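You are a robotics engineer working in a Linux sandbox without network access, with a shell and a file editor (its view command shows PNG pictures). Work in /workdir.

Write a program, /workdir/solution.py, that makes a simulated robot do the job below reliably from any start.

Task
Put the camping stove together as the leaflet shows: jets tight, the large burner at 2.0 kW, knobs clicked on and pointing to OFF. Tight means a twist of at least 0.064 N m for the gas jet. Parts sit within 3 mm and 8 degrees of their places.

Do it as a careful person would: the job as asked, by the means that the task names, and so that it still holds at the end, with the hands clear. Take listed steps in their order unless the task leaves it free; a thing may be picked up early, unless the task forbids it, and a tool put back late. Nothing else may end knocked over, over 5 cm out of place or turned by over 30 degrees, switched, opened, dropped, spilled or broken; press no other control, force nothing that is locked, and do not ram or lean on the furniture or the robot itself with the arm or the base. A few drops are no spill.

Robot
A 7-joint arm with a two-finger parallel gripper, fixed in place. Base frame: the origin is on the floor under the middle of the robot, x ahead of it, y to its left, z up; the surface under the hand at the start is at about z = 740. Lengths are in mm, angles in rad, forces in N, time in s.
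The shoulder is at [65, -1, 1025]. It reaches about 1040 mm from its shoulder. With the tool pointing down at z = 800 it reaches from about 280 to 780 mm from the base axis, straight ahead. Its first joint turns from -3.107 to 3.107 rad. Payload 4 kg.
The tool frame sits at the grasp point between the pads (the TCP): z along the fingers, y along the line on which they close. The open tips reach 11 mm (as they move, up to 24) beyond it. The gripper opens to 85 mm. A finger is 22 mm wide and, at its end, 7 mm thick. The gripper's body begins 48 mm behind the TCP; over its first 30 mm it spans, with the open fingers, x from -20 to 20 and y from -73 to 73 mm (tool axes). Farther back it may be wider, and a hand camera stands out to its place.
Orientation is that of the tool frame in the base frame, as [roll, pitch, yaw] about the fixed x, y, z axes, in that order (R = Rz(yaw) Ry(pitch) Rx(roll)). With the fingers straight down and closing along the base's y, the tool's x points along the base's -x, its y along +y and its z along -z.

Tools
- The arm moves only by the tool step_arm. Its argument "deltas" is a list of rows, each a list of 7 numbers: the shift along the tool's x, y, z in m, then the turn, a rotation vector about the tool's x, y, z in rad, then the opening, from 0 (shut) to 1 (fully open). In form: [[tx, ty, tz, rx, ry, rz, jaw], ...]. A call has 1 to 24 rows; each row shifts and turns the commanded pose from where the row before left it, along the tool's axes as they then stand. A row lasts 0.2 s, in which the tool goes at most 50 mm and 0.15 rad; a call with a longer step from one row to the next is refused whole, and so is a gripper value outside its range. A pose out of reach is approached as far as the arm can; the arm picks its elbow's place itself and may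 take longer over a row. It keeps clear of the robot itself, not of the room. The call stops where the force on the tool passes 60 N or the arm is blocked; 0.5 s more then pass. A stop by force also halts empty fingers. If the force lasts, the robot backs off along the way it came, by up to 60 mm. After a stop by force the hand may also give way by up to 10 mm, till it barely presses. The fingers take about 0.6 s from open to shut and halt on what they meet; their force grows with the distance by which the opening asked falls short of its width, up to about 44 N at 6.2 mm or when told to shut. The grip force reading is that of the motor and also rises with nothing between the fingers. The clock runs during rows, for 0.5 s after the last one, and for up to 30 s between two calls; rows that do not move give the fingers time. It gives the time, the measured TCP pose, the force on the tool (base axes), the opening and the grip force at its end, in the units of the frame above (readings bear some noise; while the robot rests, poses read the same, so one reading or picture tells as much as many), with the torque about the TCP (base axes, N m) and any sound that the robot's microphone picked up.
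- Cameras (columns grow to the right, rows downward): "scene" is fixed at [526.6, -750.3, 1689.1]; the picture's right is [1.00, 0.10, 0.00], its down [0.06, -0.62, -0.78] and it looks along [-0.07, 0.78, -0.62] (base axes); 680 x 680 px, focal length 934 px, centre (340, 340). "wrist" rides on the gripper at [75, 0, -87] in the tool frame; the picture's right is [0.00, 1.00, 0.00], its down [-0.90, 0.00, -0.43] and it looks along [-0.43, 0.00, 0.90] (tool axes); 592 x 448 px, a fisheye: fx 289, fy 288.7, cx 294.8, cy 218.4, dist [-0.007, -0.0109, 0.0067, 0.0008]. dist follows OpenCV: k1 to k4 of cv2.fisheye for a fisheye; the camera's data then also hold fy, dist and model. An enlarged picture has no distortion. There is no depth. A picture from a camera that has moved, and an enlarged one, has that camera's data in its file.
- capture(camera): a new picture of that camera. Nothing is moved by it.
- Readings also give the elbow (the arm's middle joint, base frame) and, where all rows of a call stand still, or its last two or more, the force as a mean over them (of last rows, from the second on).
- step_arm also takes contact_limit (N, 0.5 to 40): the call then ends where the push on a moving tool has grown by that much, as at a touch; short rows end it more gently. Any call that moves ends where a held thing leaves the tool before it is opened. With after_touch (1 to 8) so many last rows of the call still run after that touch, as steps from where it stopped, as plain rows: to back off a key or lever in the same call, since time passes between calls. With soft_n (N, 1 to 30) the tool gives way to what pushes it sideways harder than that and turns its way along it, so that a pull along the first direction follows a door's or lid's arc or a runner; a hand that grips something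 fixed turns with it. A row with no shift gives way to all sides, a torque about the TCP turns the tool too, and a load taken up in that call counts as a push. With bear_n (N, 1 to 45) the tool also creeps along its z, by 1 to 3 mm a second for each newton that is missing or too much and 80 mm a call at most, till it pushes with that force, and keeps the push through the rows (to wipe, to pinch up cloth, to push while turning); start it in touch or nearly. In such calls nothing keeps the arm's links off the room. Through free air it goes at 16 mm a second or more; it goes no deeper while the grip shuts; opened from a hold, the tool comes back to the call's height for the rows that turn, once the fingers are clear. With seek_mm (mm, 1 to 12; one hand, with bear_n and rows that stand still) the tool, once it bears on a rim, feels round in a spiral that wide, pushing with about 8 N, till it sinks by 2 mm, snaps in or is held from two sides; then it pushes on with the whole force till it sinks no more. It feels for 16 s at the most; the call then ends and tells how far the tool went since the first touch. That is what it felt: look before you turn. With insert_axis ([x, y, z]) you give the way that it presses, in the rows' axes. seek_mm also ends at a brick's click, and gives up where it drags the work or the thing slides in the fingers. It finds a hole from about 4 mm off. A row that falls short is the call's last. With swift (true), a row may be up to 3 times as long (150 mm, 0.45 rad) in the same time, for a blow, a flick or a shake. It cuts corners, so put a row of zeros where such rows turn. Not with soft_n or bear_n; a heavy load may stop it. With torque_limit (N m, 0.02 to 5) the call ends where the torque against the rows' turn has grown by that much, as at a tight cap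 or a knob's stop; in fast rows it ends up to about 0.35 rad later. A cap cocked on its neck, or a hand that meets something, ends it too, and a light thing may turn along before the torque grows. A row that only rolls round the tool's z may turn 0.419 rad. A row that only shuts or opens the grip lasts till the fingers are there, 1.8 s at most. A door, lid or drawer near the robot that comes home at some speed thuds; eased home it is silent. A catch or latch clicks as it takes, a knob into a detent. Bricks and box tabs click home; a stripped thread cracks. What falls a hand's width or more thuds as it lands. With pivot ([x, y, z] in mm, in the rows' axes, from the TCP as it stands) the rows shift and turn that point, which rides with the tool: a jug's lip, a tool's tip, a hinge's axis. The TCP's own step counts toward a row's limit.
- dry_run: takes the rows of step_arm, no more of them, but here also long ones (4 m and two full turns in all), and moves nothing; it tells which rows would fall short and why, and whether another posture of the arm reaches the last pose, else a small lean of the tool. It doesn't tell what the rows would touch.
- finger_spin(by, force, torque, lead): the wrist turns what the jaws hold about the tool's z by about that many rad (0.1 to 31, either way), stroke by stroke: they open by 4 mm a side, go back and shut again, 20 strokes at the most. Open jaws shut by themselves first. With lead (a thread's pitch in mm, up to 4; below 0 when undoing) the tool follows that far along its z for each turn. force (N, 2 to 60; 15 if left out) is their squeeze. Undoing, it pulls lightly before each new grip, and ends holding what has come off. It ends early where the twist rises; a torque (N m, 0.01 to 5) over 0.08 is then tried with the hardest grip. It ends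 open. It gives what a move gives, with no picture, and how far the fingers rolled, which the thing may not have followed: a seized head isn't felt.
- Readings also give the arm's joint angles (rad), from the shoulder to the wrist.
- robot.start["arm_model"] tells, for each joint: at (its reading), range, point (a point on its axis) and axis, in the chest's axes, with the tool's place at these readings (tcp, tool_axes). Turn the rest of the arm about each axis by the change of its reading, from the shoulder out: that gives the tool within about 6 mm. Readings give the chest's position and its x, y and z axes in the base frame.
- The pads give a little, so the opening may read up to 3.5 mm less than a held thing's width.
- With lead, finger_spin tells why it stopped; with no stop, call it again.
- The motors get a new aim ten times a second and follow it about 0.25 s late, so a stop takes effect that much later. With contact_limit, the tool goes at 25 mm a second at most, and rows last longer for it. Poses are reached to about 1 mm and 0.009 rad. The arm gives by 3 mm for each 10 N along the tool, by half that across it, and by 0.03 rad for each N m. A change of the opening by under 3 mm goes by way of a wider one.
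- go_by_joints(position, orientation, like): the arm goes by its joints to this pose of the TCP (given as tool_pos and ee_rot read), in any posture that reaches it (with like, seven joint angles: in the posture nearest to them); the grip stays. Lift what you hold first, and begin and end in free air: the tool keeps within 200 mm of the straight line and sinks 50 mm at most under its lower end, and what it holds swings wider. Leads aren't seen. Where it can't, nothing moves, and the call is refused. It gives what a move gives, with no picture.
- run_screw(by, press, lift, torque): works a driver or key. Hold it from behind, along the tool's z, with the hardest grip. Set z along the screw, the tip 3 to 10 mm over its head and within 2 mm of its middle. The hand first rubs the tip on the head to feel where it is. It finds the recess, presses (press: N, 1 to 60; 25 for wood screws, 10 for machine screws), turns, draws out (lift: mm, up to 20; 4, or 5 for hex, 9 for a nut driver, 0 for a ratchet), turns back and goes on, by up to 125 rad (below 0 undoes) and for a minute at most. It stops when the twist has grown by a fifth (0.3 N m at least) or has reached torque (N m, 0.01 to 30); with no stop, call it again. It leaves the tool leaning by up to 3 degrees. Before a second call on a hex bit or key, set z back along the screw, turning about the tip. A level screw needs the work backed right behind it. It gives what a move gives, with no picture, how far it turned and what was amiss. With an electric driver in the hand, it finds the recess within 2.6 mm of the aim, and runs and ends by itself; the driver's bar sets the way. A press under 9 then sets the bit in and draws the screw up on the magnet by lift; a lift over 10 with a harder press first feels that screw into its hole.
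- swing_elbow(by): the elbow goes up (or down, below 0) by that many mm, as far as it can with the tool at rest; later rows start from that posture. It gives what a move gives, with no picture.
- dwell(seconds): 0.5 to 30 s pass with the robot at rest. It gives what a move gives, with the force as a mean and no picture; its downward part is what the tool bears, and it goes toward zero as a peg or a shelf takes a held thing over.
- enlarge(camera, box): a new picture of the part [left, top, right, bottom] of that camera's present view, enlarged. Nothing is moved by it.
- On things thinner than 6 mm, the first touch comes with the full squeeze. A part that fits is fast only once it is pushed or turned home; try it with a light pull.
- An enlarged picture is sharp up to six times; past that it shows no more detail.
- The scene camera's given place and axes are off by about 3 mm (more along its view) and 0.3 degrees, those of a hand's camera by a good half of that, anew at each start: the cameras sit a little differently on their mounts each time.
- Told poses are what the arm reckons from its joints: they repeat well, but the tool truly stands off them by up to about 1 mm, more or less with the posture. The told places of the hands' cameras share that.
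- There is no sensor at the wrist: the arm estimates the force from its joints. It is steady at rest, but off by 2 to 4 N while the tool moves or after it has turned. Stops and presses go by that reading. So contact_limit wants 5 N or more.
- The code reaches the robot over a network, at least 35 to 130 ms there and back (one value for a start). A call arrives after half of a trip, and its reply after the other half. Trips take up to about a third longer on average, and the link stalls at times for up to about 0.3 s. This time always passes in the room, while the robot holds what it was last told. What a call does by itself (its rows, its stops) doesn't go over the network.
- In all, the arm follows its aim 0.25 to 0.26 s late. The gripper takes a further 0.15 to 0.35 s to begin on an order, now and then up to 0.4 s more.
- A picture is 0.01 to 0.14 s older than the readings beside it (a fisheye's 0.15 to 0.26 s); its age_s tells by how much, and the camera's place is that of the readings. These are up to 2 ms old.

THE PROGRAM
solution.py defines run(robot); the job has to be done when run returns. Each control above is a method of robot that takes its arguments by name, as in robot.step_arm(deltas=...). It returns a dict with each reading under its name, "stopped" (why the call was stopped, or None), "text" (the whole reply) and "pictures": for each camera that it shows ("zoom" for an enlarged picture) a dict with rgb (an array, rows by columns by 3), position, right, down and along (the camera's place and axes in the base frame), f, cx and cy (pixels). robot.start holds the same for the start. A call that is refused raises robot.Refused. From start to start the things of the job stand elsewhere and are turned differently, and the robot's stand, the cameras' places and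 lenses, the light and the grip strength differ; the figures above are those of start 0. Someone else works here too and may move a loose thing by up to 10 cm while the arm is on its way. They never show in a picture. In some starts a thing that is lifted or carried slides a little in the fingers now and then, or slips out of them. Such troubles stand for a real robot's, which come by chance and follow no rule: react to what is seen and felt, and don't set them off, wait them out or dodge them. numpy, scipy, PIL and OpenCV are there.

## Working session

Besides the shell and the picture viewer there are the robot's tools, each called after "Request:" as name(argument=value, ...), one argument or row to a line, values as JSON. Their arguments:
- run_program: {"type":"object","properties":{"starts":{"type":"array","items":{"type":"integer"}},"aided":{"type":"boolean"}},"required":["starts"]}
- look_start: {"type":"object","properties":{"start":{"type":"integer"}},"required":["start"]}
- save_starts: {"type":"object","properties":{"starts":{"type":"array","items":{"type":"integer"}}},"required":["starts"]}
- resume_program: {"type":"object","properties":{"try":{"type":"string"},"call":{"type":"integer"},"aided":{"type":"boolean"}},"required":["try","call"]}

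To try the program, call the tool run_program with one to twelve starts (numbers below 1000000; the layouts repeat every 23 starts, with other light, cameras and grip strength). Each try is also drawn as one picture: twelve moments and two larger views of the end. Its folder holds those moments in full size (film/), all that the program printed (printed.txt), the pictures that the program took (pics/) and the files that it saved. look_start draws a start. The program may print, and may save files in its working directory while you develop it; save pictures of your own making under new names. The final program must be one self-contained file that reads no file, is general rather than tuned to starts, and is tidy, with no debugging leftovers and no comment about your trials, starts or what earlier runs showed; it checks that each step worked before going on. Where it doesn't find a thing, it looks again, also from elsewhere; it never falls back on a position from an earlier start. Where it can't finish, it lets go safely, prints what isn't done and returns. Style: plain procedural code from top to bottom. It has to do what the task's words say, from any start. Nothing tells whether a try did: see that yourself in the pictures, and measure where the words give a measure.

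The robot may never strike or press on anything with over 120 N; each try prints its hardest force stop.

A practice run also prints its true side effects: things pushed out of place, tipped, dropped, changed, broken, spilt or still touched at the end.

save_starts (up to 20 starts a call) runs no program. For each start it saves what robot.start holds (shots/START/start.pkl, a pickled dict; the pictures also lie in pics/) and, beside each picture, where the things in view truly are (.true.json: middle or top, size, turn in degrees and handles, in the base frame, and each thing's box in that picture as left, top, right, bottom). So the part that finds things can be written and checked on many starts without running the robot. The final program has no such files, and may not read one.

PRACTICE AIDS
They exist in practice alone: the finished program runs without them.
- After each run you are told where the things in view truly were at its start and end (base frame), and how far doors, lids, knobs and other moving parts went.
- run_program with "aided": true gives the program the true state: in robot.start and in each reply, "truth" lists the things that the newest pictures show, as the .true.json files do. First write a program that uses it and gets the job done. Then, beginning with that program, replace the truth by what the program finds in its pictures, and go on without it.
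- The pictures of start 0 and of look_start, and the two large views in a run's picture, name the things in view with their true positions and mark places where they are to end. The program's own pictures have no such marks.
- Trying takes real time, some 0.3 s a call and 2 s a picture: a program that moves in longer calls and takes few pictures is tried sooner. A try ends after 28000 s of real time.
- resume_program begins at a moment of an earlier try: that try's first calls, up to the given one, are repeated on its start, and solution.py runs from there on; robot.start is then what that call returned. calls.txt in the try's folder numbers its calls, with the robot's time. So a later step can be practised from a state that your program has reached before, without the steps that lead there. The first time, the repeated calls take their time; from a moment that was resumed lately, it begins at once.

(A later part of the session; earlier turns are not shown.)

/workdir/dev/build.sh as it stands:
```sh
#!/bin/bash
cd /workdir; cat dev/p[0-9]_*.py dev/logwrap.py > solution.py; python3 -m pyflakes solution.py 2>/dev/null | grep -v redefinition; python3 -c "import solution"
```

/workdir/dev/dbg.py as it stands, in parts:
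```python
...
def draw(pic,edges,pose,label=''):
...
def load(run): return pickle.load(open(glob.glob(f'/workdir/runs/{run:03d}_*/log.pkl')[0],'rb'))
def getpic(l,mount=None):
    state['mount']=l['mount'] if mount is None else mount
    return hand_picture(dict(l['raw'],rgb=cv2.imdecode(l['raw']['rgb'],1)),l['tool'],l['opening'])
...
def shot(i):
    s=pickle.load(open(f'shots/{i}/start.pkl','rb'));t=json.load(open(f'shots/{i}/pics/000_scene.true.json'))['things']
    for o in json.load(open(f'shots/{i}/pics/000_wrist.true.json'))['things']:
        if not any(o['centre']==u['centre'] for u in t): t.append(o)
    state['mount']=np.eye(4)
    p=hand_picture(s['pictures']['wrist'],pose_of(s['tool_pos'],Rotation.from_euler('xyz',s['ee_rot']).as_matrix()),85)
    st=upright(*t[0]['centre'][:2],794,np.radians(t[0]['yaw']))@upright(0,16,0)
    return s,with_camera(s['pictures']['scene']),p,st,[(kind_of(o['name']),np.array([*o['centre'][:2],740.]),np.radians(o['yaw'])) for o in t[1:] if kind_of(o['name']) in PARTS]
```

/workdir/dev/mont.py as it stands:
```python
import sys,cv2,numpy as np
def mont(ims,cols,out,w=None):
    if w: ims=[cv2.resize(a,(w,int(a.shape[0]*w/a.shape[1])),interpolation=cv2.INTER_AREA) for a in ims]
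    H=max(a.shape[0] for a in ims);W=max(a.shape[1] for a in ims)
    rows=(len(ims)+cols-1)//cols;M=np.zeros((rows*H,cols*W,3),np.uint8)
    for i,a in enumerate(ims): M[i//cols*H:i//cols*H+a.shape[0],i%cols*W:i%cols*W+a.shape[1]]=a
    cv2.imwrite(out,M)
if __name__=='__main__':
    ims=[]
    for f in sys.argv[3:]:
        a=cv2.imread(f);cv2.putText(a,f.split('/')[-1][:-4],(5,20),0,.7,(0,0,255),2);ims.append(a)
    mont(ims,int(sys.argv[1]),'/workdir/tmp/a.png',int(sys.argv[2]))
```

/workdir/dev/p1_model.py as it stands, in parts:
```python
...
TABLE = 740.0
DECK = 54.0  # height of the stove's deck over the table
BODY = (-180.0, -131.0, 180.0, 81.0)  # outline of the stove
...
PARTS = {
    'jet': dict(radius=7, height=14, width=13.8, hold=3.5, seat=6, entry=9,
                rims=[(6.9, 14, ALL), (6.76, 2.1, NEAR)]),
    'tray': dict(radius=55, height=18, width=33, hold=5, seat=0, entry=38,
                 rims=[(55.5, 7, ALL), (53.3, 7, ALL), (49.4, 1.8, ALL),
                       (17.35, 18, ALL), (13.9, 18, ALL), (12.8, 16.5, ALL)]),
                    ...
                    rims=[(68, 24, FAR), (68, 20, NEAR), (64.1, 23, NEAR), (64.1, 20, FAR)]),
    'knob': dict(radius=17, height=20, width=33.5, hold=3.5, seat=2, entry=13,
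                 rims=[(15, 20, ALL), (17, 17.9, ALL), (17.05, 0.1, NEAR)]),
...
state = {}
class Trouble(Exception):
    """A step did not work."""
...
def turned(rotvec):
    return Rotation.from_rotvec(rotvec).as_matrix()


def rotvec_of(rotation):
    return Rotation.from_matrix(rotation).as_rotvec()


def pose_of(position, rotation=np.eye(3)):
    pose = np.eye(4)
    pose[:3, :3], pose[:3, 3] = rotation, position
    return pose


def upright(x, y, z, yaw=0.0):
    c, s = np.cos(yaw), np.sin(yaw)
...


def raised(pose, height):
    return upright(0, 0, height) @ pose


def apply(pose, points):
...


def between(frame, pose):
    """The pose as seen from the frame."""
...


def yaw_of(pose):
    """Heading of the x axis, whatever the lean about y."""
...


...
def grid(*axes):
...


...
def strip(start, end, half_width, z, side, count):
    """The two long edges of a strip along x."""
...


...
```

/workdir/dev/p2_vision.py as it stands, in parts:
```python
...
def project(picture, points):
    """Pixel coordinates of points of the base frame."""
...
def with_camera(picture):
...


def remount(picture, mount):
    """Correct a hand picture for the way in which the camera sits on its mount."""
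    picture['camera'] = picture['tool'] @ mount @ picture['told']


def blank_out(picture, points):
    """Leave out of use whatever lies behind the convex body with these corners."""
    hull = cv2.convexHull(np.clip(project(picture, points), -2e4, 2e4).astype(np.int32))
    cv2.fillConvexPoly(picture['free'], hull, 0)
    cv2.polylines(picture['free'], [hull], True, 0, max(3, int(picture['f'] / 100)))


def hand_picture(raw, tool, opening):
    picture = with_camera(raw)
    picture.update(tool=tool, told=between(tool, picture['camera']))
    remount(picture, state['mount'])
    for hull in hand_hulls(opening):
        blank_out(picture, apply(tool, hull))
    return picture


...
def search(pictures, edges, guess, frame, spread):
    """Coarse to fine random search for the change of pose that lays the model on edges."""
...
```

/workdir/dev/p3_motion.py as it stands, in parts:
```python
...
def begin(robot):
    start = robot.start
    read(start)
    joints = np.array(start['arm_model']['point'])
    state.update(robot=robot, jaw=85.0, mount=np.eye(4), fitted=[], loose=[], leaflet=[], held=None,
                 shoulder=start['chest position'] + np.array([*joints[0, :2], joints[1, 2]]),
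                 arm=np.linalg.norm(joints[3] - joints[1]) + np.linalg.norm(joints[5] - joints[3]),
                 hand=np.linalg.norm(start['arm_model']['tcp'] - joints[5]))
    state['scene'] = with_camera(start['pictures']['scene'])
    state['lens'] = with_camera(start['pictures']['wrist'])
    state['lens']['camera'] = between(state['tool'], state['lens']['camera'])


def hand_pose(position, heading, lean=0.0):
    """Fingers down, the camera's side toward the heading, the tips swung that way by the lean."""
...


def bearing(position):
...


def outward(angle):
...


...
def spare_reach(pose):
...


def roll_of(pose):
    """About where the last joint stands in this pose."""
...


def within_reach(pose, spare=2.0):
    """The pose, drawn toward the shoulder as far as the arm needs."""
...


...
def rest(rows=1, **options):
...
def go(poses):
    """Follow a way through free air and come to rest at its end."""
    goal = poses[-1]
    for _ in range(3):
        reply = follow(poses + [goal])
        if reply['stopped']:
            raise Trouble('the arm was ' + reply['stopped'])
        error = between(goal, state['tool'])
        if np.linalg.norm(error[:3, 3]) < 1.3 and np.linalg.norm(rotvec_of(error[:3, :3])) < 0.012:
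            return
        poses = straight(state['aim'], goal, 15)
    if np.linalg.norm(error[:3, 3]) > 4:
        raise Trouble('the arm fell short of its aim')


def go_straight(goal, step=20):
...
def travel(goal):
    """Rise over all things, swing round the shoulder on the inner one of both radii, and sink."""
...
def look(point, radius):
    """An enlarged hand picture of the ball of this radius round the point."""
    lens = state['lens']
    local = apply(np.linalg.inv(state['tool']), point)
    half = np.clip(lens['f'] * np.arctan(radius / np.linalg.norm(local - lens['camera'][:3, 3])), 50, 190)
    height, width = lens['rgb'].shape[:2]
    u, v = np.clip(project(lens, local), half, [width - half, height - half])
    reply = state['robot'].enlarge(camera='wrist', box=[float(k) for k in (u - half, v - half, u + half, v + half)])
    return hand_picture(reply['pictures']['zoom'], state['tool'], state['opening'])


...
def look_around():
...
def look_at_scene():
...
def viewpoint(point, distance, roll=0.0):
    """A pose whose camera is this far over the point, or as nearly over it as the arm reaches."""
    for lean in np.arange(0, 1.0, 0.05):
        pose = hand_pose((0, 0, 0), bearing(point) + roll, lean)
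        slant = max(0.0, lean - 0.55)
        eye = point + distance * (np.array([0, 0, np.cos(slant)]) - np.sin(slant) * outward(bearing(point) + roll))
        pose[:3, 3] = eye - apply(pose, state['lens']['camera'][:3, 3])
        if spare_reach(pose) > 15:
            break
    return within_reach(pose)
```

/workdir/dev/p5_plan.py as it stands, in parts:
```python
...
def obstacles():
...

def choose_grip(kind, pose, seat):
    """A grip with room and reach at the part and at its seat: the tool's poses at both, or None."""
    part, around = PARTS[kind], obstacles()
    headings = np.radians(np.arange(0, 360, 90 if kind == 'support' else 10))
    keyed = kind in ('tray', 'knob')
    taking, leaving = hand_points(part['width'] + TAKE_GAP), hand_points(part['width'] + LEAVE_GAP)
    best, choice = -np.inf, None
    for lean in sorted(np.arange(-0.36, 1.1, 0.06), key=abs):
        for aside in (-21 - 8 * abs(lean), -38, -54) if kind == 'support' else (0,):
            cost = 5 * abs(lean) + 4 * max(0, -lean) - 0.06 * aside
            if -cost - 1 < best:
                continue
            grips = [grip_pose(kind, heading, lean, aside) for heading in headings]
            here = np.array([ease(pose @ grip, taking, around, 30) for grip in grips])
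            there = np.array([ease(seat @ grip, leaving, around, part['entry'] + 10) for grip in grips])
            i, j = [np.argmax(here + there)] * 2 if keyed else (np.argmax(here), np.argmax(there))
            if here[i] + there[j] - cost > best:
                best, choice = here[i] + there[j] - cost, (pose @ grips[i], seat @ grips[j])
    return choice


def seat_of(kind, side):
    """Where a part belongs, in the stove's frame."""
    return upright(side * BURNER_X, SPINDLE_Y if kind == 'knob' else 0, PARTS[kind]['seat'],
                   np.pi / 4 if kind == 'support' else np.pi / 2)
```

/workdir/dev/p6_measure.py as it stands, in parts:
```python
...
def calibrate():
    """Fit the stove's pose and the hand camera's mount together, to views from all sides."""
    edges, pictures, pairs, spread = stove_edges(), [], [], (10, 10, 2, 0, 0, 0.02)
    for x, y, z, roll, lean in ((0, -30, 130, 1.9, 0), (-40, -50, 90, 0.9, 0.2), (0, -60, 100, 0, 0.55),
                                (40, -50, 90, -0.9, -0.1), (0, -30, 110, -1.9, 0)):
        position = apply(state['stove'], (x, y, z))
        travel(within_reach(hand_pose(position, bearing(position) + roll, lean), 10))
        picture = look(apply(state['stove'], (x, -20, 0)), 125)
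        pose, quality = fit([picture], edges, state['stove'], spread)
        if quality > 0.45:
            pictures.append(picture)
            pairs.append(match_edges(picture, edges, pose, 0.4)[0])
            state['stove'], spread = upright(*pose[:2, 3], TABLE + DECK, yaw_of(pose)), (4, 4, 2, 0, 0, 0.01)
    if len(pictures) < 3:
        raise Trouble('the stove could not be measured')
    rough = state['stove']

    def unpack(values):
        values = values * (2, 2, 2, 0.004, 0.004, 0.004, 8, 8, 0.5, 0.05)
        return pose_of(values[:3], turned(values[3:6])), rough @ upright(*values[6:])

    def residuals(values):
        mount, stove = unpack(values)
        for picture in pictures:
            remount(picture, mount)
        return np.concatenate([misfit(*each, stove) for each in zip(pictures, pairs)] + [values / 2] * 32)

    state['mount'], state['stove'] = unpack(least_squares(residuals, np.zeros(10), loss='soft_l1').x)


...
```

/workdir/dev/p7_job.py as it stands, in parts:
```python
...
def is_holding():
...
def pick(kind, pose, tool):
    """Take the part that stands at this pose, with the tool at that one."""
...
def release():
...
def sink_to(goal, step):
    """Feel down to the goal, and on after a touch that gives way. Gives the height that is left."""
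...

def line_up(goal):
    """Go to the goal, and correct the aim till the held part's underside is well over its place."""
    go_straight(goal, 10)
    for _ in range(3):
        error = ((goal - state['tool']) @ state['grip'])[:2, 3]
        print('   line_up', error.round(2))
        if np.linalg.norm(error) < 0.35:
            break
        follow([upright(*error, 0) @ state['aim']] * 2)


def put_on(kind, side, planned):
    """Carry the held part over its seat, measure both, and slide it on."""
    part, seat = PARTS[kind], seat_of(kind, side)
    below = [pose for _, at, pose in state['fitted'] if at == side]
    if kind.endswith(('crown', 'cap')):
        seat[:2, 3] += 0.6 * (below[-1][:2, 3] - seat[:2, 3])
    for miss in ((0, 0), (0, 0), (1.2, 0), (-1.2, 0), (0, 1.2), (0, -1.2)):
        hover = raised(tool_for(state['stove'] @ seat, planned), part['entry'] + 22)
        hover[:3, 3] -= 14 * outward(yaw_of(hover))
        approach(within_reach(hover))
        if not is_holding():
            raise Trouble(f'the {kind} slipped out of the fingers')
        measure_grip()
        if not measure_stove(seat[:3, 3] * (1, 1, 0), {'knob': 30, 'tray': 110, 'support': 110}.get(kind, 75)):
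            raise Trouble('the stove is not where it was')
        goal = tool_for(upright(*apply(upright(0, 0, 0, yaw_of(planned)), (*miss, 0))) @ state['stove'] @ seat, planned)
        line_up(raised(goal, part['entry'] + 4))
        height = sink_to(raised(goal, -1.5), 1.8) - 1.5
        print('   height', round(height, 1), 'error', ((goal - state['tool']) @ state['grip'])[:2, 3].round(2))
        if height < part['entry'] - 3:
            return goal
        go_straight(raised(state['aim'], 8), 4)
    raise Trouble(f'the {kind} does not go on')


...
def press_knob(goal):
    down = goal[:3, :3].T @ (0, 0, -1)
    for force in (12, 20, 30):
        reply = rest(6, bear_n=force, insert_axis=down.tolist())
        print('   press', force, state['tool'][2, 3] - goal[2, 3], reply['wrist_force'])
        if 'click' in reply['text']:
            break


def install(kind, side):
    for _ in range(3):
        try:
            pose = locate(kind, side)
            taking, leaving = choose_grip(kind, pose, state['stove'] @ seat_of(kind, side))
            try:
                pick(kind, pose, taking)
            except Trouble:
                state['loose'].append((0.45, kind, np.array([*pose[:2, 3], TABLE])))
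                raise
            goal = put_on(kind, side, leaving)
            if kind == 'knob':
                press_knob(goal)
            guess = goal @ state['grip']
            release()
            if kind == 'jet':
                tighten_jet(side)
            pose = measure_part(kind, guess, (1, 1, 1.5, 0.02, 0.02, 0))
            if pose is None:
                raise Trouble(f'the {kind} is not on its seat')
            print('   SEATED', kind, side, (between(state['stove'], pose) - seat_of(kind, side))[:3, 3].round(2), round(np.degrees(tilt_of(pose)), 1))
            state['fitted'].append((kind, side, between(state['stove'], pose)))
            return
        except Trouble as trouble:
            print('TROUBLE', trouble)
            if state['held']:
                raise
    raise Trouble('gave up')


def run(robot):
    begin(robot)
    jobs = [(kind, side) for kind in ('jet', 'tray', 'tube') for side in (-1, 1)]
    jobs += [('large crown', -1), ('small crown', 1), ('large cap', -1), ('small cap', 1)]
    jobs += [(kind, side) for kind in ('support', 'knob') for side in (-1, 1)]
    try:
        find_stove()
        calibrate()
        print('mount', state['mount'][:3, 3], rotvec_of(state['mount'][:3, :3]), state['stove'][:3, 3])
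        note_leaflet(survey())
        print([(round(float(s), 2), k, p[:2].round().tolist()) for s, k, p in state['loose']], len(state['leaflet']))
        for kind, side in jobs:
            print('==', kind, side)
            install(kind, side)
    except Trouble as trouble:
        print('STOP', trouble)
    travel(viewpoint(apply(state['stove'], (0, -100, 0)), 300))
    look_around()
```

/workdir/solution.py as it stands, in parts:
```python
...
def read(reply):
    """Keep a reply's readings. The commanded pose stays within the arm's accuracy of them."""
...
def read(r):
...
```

View /workdir/runs/010_start0/film.png

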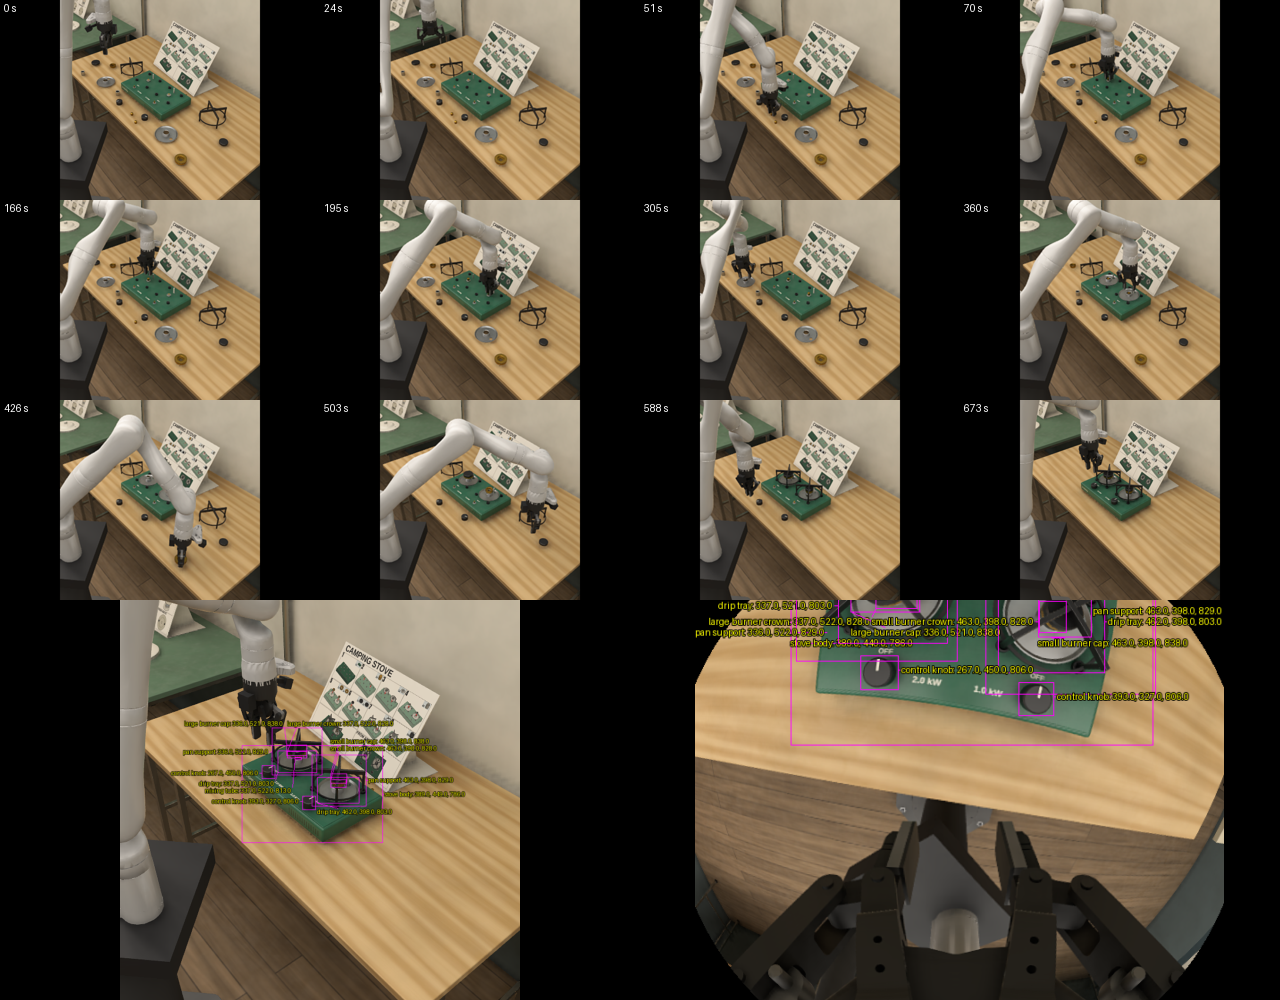

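```bash
cd /workdir && cp solution.py tmp/sol_run10.py && tail -n 14 runs/010_start0/printed.txt | cut -c1-150
python3 - <<'EOF'
exec(open('dev/dbg.py').read())
L=load(10);ref=shot(0)[2]['told']
for n,l in enumerate(L):
    p=getpic(l);t=l['tool']@p['told']@np.linalg.inv(ref);d=t[:3,3]-l['tool'][:3,3]
    if np.linalg.norm(d)>.6: print(n,d,end='; ')
ims=[]
for n in (96,97,104,105,12,20,84,98):
    p=getpic(L[n]);f=L[n]['fits'][-1];ims.append(draw(p,f['edges'],f['T'],str(n)))
mont(ims,4,'tmp/a.png',480)
EOF
```

```text
   line_up [ 0.01 -0.6 ]
   line_up [0.01 0.4 ]
   line_up [0.01 0.4 ]
      t 659.5 [393.4, 326.3, 834.4] F [-1.5, -1.3, 0.4] o 33.5 ['stopped in row 9']
      t 660.9 [393.4, 326.2, 834.4] F [-0.3, -0.3, -0.4] o 33.5 ['stopped in row 4']
   height 8.5 error [ 0.11 -0.3 ]
      t 662.6 [393.3, 325.6, 824.8] F [-2.5, -4.7, 10.9] o 33.5 ['heard: snap']
   press 12 -1.0851160160649442 [-2.5, -4.7, 10.9]
   press 20 -1.0851160160649442 [-3.8, -7.2, 18.6]
   press 30 -1.0851160160649442 [-6.4, -9.3, 30.3]
      fit measure_part [107] 394.86 328.15 795.84 yaw 46.1 tilt 0.1 d [ 0.1 -0.1 -0.8] q 0.95
   SEATED knob 1 [ 0.17  0.04 -0.8 ] 0.1
real time 1106
                                                                                                                                                      
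0 [-0.19  0.66 -0.04]; 1 [0.16 1.67 0.17]; 2 [1.43 1.66 0.22]; 3 [ 1.73  1.22 -0.5 ]; 4 [ 1.82 -0.    0.1 ]; 5 [0.25 1.3  0.27]; 6 [-0.08  1.29  0.06]; 7 [1.78 0.21 0.17]; 8 [ 1.92  0.47 -0.29]; 9 [ 1.34  1.93 -0.28]; 10 [ 1.35  1.91 -0.37]; 11 [ 1.22  2.02 -0.35]; 12 [ 1.63  2.05 -0.27]; 13 [ 1.09  1.85 -0.27]; 14 [ 0.97  1.72 -0.33]; 15 [1.28 1.84 0.1 ]; 16 [ 1.53  1.51 -0.25]; 17 [ 1.5   1.41 -0.33]; 18 [ 1.41  1.58 -0.37]; 19 [ 1.62  1.51 -0.34]; 20 [ 1.46  1.95 -0.29]; 21 [ 1.38  1.97 -0.11]; 22 [ 1.65  1.8  -0.06]; 23 [ 0.9   2.04 -0.6 ]; 24 [ 0.8   1.94 -0.5 ]; 25 [0.66 1.6  0.18]; 26 [0.66 1.9  0.06]; 27 [1.15 1.52 0.03]; 28 [0.98 1.65 0.29]; 29 [ 1.42  1.77 -0.66]; 30 [ 1.8   1.53 -0.33]; 31 [ 1.73  1.8  -0.41]; 32 [1.69 0.74 0.1 ]; 33 [ 1.95  0.73 -0.35]; 34 [ 0.86  1.69 -0.15]; 35 [ 0.59  1.75 -0.12]; 36 [ 1.05  1.9  -0.15]; 37 [ 0.58  2.08 -0.24]; 38 [ 0.98  2.14 -0.33]; 39 [0.36 1.37 0.22]; 40 [ 0.42  1.67 -0.28]; 41 [ 1.34  1.72 -0.34]; 42 [ 1.34  1.81 -0.25]; 43 [ 1.14  1.48 -0.33]; 44 [ 1.2   1.84 -0.39]; 45 [ 1.36  1.82 -0.47]; 46 [ 1.06  1.71 -0.27]; 47 [ 1.12  2.22 -0.37]; 48 [ 1.45  1.68 -0.36]; 49 [ 1.25  1.75 -0.25]; 50 [ 1.67  1.64 -0.4 ]; 51 [ 1.83  1.11 -0.21]; 52 [ 1.85  1.11 -0.13]; 53 [ 1.94  1.37 -0.25]; 54 [ 1.94  1.06 -0.26]; 55 [ 1.11  1.76 -0.16]; 56 [1.13 1.79 0.21]; 57 [ 0.89  1.84 -0.44]; 58 [ 0.56  1.81 -0.42]; 59 [ 0.73  1.75 -0.15]; 60 [-0.08  1.63 -0.31]; 61 [0.12 1.6  0.08]; 62 [ 1.06  1.86 -0.07]; 63 [1.1  1.88 0.21]; 64 [ 1.3   1.93 -0.32]; 65 [ 0.58  1.52 -0.1 ]; 66 [ 0.67  1.53 -0.02]; 67 [ 0.46  1.83 -0.09]; 68 [ 0.19  1.88 -0.26]; 69 [ 1.04  2.03 -0.02]; 70 [ 0.69  2.11 -0.02]; 71 [0.5  2.07 0.21]; 72 [ 1.65  1.4  -0.16]; 73 [ 1.61  1.52 -0.2 ]; 74 [ 1.88  1.5  -0.3 ]; 75 [ 2.02  1.08 -0.54]; 76 [ 1.75  1.68 -0.5 ]; 77 [ 1.92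  1.59 -0.57]; 78 [ 1.5   1.53 -0.25]; 79 [0.82 2.15 0.05]; 80 [1.04 1.88 0.14]; 81 [ 0.29  1.81 -0.4 ]; 82 [ 0.1   2.02 -0.41]; 83 [ 0.51  1.71 -0.34]; 84 [ 0.52  1.81 -0.14]; 85 [ 0.66  1.72 -0.06]; 86 [ 1.68  1.59 -0.1 ]; 87 [1.38 1.89 0.17]; 88 [ 1.87  1.56 -0.57]; 89 [ 1.92  1.67 -0.04]; 90 [ 1.88  0.69 -0.24]; 91 [1.91 0.82 0.04]; 92 [ 2.06  1.09 -0.64]; 93 [ 1.22  1.79 -0.26]; 94 [ 1.29  1.85 -0.1 ]; 97 [ 1.91  1.69 -0.57]; 98 [ 1.92  1.53 -0.66]; 99 [ 1.57  1.54 -0.45]; 100 [ 1.51  1.54 -0.1 ]; 101 [ 1.46  1.69 -0.23]; 102 [ 1.19  1.61 -1.05]; 103 [ 2.17  0.94 -0.1 ]; 104 [1.87 1.24 0.01]; 105 [0.98 1.72 0.2 ]; 106 [1.19 1.77 0.57]; 107 [1.07 1.75 0.29]; 108 [ 1.37  1.82 -0.31]; 
```

View /workdir/tmp/a.png

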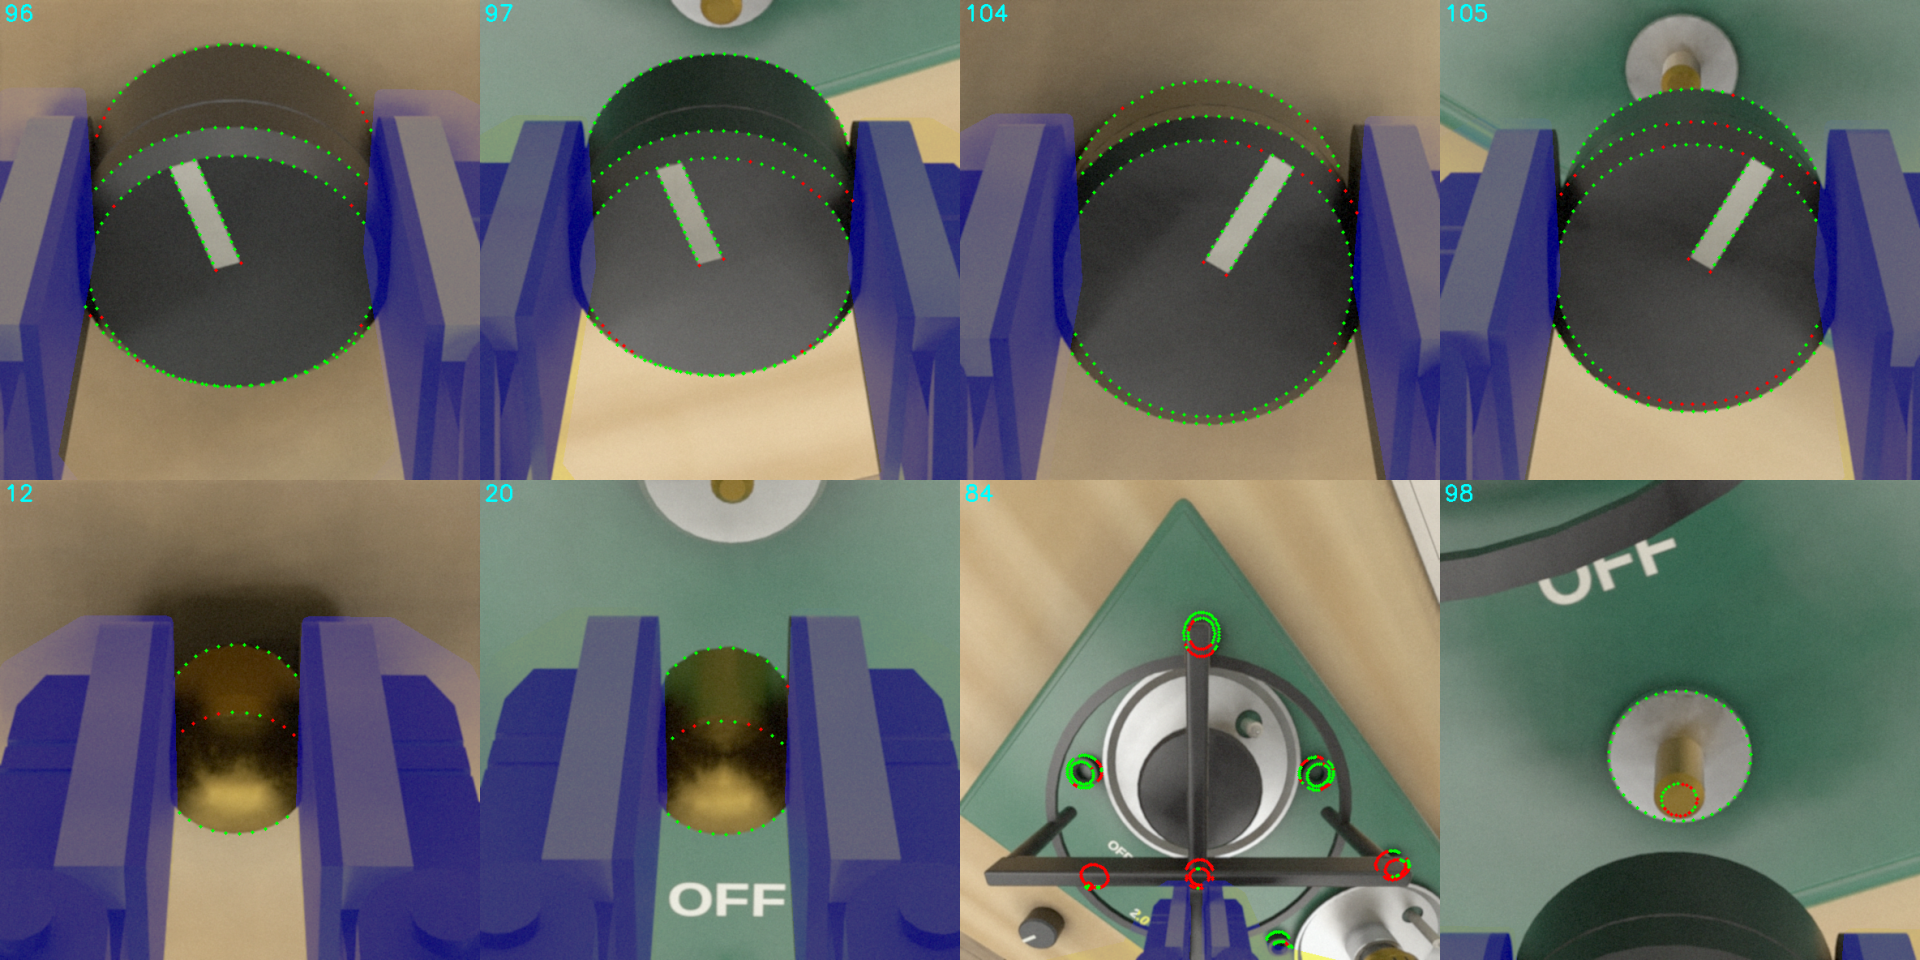

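```bash
cd /workdir && cat > tmp/s7.py <<'EOF'
exec(open('dev/dbg.py').read())
np.set_printoptions(precision=3)
for run_ in (9,10):
    L=load(run_);T=np.array([l['tool'] for l in L]);C=np.array([with_camera(dict(l['raw'],rgb=np.zeros((2,2,3))))['camera'] for l in L])
    A=np.vstack([np.hstack([t[:3,:3],np.eye(3)]) for t in T]);y=(C[:,:3,3]-T[:,:3,3]).ravel()
    x=np.linalg.lstsq(A,y,rcond=None)[0];print(run_,'c',x[:3],'b',x[3:],'res',(y-A@x).reshape(-1,3).std(0))
    R0=T[0,:3,:3].T@C[0,:3,:3]
    f=lambda v:np.concatenate([rotvec_of(c[:3,:3]@(turned(v[3:])@t[:3,:3]@turned(v[:3])@R0).T) for t,c in zip(T,C)])*1000
    v=least_squares(f,np.zeros(6)).x;print('  Rb',v[3:]*1000,'res',f(v).reshape(-1,3).std(0));print(turned(v[:3])@R0)
for i in range(6): print(shot(i)[2]['told'][:3,3],shot(i)[2]['told'][:3,2],shot(i)[2]['told'][:3,0])
EOF
python3 tmp/s7.py
```

```text
9 c [ 75.053  -0.005 -87.307] b [0.95  0.872 0.011] res [0.163 0.133 0.17 ]
  Rb [-0.685  1.578  2.121] res [0.607 0.657 0.489]
[[-0.001 -0.903 -0.43 ]
 [ 1.    -0.001 -0.001]
 [ 0.    -0.43   0.903]]
10 c [ 74.994   0.083 -87.192] b [0.783 0.764 0.151] res [0.228 0.21  0.228]
  Rb [ 1.077 -1.615  0.928] res [0.86  0.714 0.866]
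[[-0.    -0.903 -0.43 ]
 [ 1.    -0.    -0.   ]
 [-0.    -0.43   0.903]]
[ 74.1     0.321 -87.4  ] [-0.431  0.001  0.902] [ 0.     1.    -0.001]
[ 74.676   1.317 -87.253] [-0.431  0.     0.902] [0.001 1.    0.   ]
[ 73.9     0.069 -87.3  ] [-0.43   0.     0.903] [ 0.001  1.    -0.   ]
[ 74.5    -0.691 -87.401] [-0.431 -0.002  0.902] [-0.     1.     0.002]
[ 74.3    -0.982 -87.499] [-0.43  -0.001  0.903] [-0.002  1.     0.   ]
[ 75.9     0.681 -87.4  ] [-0.432 -0.001  0.902] [-0.002  1.     0.   ]
```

```bash
cd /workdir && python3 - <<'EOF'
import re
s=open('dev/p2_vision.py').read()
a=s.index("def remount");b=s.index("def blank_out")
s=s[:a]+s[b:]
s=s.replace('''    picture = with_camera(raw)
    picture.update(tool=tool, told=between(tool, picture['camera']))
    remount(picture, state['mount'])
''','''    picture = dict(with_camera(raw), tool=tool, camera=tool @ state['mount'])
''')
open('dev/p2_vision.py','w').write(s)

s=open('dev/p3_motion.py').read()
s=s.replace("jaw=85.0, mount=np.eye(4), ","jaw=85.0, ")
s=s.replace("""    state['lens']['camera'] = between(state['tool'], state['lens']['camera'])
""","""    state['mount'] = between(state['tool'], state['lens']['camera'])
""")
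s=s.replace("""    lens = state['lens']
    local = apply(np.linalg.inv(state['tool']), point)
    half = np.clip(lens['f'] * np.arctan(radius / np.linalg.norm(local - lens['camera'][:3, 3])), 50, 190)
""","""    lens = dict(state['lens'], camera=state['tool'] @ state['mount'])
    half = np.clip(lens['f'] * np.arctan(radius / np.linalg.norm(point - lens['camera'][:3, 3])), 50, 190)
""").replace("project(lens, local)","project(lens, point)").replace("state['lens']['camera'][:3, 3]","state['mount'][:3, 3]")
open('dev/p3_motion.py','w').write(s)

s=open('dev/p6_measure.py').read()
s=s.replace("state['lens']['camera'][:3, 3]","state['mount'][:3, 3]")
s=s.replace("""        return pose_of(values[:3], turned(values[3:6])), rough @ upright(*values[6:])
""","""        return pose_of(values[:3], turned(values[3:6])) @ state['mount'], state['stove'] @ upright(*values[6:])
""").replace("    rough = state['stove']\n","").replace("            remount(picture, mount)\n","            picture['camera'] = picture['tool'] @ mount\n")
open('dev/p6_measure.py','w').write(s)

s=open('dev/dbg.py').read()
s=s.replace("""    state['mount']=np.eye(4)
    p=hand_picture(s['pictures']['wrist'],pose_of(s['tool_pos'],Rotation.from_euler('xyz',s['ee_rot']).as_matrix()),85)
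""","""    tool=pose_of(s['tool_pos'],Rotation.from_euler('xyz',s['ee_rot']).as_matrix());state['mount']=between(tool,with_camera(s['pictures']['wrist'])['camera'])
    p=hand_picture(s['pictures']['wrist'],tool,85)
""")
open('dev/dbg.py','w').write(s)

s=open('dev/p5_plan.py').read()
s=s.replace('''def choose_grip(kind, pose, seat):
    """A grip with room and reach at the part and at its seat: the tool's poses at both, or None."""''','''def choose_grip(kind, pose, seat, most_lean):
    """A grip with room and reach at the part and at its seat: the tool's poses at both, or None."""''')
s=s.replace("np.arange(-0.36, 1.1, 0.06)","np.arange(-0.24, most_lean, 0.06)")
s=s.replace('''def seat_of(''','''def free_place(kind):
    """A free place on the table beside the stove, turned to the arm as the part's seat is."""
    stove, (x, y, radius, _) = state['stove'], obstacles().T
    aside = np.arange(240, 460, 10)
    places = apply(stove, grid(np.r_[-aside, aside], np.arange(BODY[1], BODY[3] - 60, 10), [-DECK]))
    gaps = (np.hypot(places[:, :1] - x, places[:, 1:2] - y) - radius).min(1) - PARTS[kind]['radius']
    spare = np.array([spare_reach(hand_pose(place + (0, 0, 100), 0)) for place in places])
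    best = np.argmax(np.minimum(gaps, 45) + 0.3 * np.minimum(spare, 30) - 1000 * (gaps < 10))
    if gaps[best] < 10:
        raise Trouble(f'there is no free place for the {kind}')
    return upright(*places[best], bearing(places[best]))


def seat_of(''')
open('dev/p5_plan.py','w').write(s)

s=open('dev/p1_model.py').read()
s=s.replace("seat=2, entry=13,","seat=2, entry=13.5,")
open('dev/p1_model.py','w').write(s)

s=open('dev/p7_job.py').read()
a=s.index("def line_up");b=s.index("def put_on")
s=s[:a]+'''def put_down(tool):
    travel(within_reach(raised(tool, 25)))
    sink_to(raised(tool, -1.5), 2.5)
    release()


'''+s[b:]
s=s.replace("line_up(raised(goal, part['entry'] + 4))","go_straight(raised(goal, part['entry'] + 4), 10)")
s=s.replace("if 'click' in reply['text']","if 'snap' in reply['text']")
s=s.replace('''            taking, leaving = choose_grip(kind, pose, state['stove'] @ seat_of(kind, side))
            try:
                pick(kind, pose, taking)
            except Trouble:
                state['loose'].append((0.45, kind, np.array([*pose[:2, 3], TABLE])))
                raise
''','''            place, grip = None, choose_grip(kind, pose, state['stove'] @ seat_of(kind, side), 0.25 if kind in ('jet', 'knob') else 0.7)
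            if grip is None:
                place = free_place(kind)
                grip = choose_grip(kind, pose, place, 1.1)
            if grip is None:
                raise Trouble(f'the hand cannot get at the {kind}')
            taking, leaving = grip
            print('   PLAN lean %.2f rolls %.1f %.1f' % (np.arcsin(taking[:3, 2] @ outward(yaw_of(taking))), roll_of(taking), roll_of(leaving)), place is not None)
            try:
                pick(kind, pose, taking)
            except Trouble:
                state['loose'].append((0.45, kind, np.array([*pose[:2, 3], TABLE])))
                raise
            if place is not None:
                put_down(leaving)
                state['loose'].append((1, kind, np.array([*place[:2, 3], TABLE])))
                continue
''').replace("    for _ in range(3):\n        try:","    for _ in range(5):\n        try:")
s=s.replace('''            if state['held']:
                raise
''','''            if state['held']:
                rest(3)
                look_around()
                look_at_scene()
                if is_holding():
                    raise
                print('LOST', [(o['name'], o['centre'], o['tilt']) for o in state.get('truth', []) if kind.split()[-1] in o['name']])
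                state['held'] = None
''')
open('dev/p7_job.py','w').write(s)
EOF
cat > dev/sum.py <<'EOF'
import sys,glob,re
for a in sys.argv[1:]:
  lo,hi=(a.split('-')*2)[:2] if '-' in a else (a,a)
  for n in range(int(lo),int(hi)+1):
    for d in glob.glob(f'/workdir/runs/{n:03d}_*'):
        try: L=[l.strip() for l in open(d+'/printed.txt') if l.strip()]
        except FileNotFoundError: continue
        cur='';out=[];seated=0;worst=0;tw=sn=0
        for l in L:
            if l.startswith('=='): cur=l[3:];nh=0
            elif l.startswith('SEATED'):
                seated+=1;v=[float(x) for x in re.search(r'\[(.*)\]',l).group(1).split()];e=sum(x*x for x in v)**.5;worst=max(worst,e)
                if e>2: out.append(l)
            elif l.startswith('fit'):
                q=float(l.split()[-1])
                if q<(.4 if 'measure_stove' in l else .6): out.append(f'{cur}: '+re.sub(r'\] .* d ','] d ',l,1))
            elif l.startswith('height'):
                nh+=1;h=float(l.split()[1])
                if nh>1 or h>(10 if 'knob' in cur else 4 if 'jet' in cur else 1.5): out.append(f'{cur}: {l}')
            elif l.startswith('PLAN'):
                if 'True' in l: out.append(f'{cur}: {l}')
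            elif l.startswith('t '):
                tw+='twist at the wrist rose to the torque' in l;sn+='heard: snap' in l
                if not re.search(r"\['stopped in row \d+'\]|strokes: \d+'\]|rose to the torque asked for'\]|\['heard: snap'\]",l): out.append(f'{cur}: {l[:260]}')
            elif not re.match(r'mount|\[\(|press 12|real time',l): out.append(f'{cur}: {l[:260]}')
        print(d.split('/')[-1],'seated',seated,'worst %.1f'%worst,'tight',tw,'snap',sn,L[-1][:30] if L else '')
        for o in out[:14]: print('    ',o)
EOF
python3 dev/sum.py 10; dev/build.sh
```

```text
010_start0 seated 14 worst 1.8 tight 2 snap 2 real time 1106
     jet -1: line_up [-0.03  0.25]
     jet 1: line_up [ 0.57 -0.36]
     jet 1: line_up [-0.33 -0.56]
     jet 1: line_up [-0.53  0.44]
     tray -1: line_up [ 0.86 -0.7 ]
     tray -1: line_up [-0.04  0.3 ]
     tray 1: line_up [-0.39  0.32]
     tray 1: line_up [-0.39  0.42]
     tray 1: line_up [ 0.51 -0.28]
     tube -1: line_up [-0.49 -0.6 ]
     tube -1: line_up [ 0.41 -0.3 ]
     tube -1: line_up [-0.89  0.8 ]
     tube 1: line_up [-0.54  0.27]
     tube 1: line_up [-0.44  0.17]
/workdir/dev/sum.py:16: DeprecationWarning: 'count' is passed as positional argument
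  if q<(.4 if 'measure_stove' in l else .6): out.append(f'{cur}: '+re.sub(r'\] .* d ','] d ',l,1))
```

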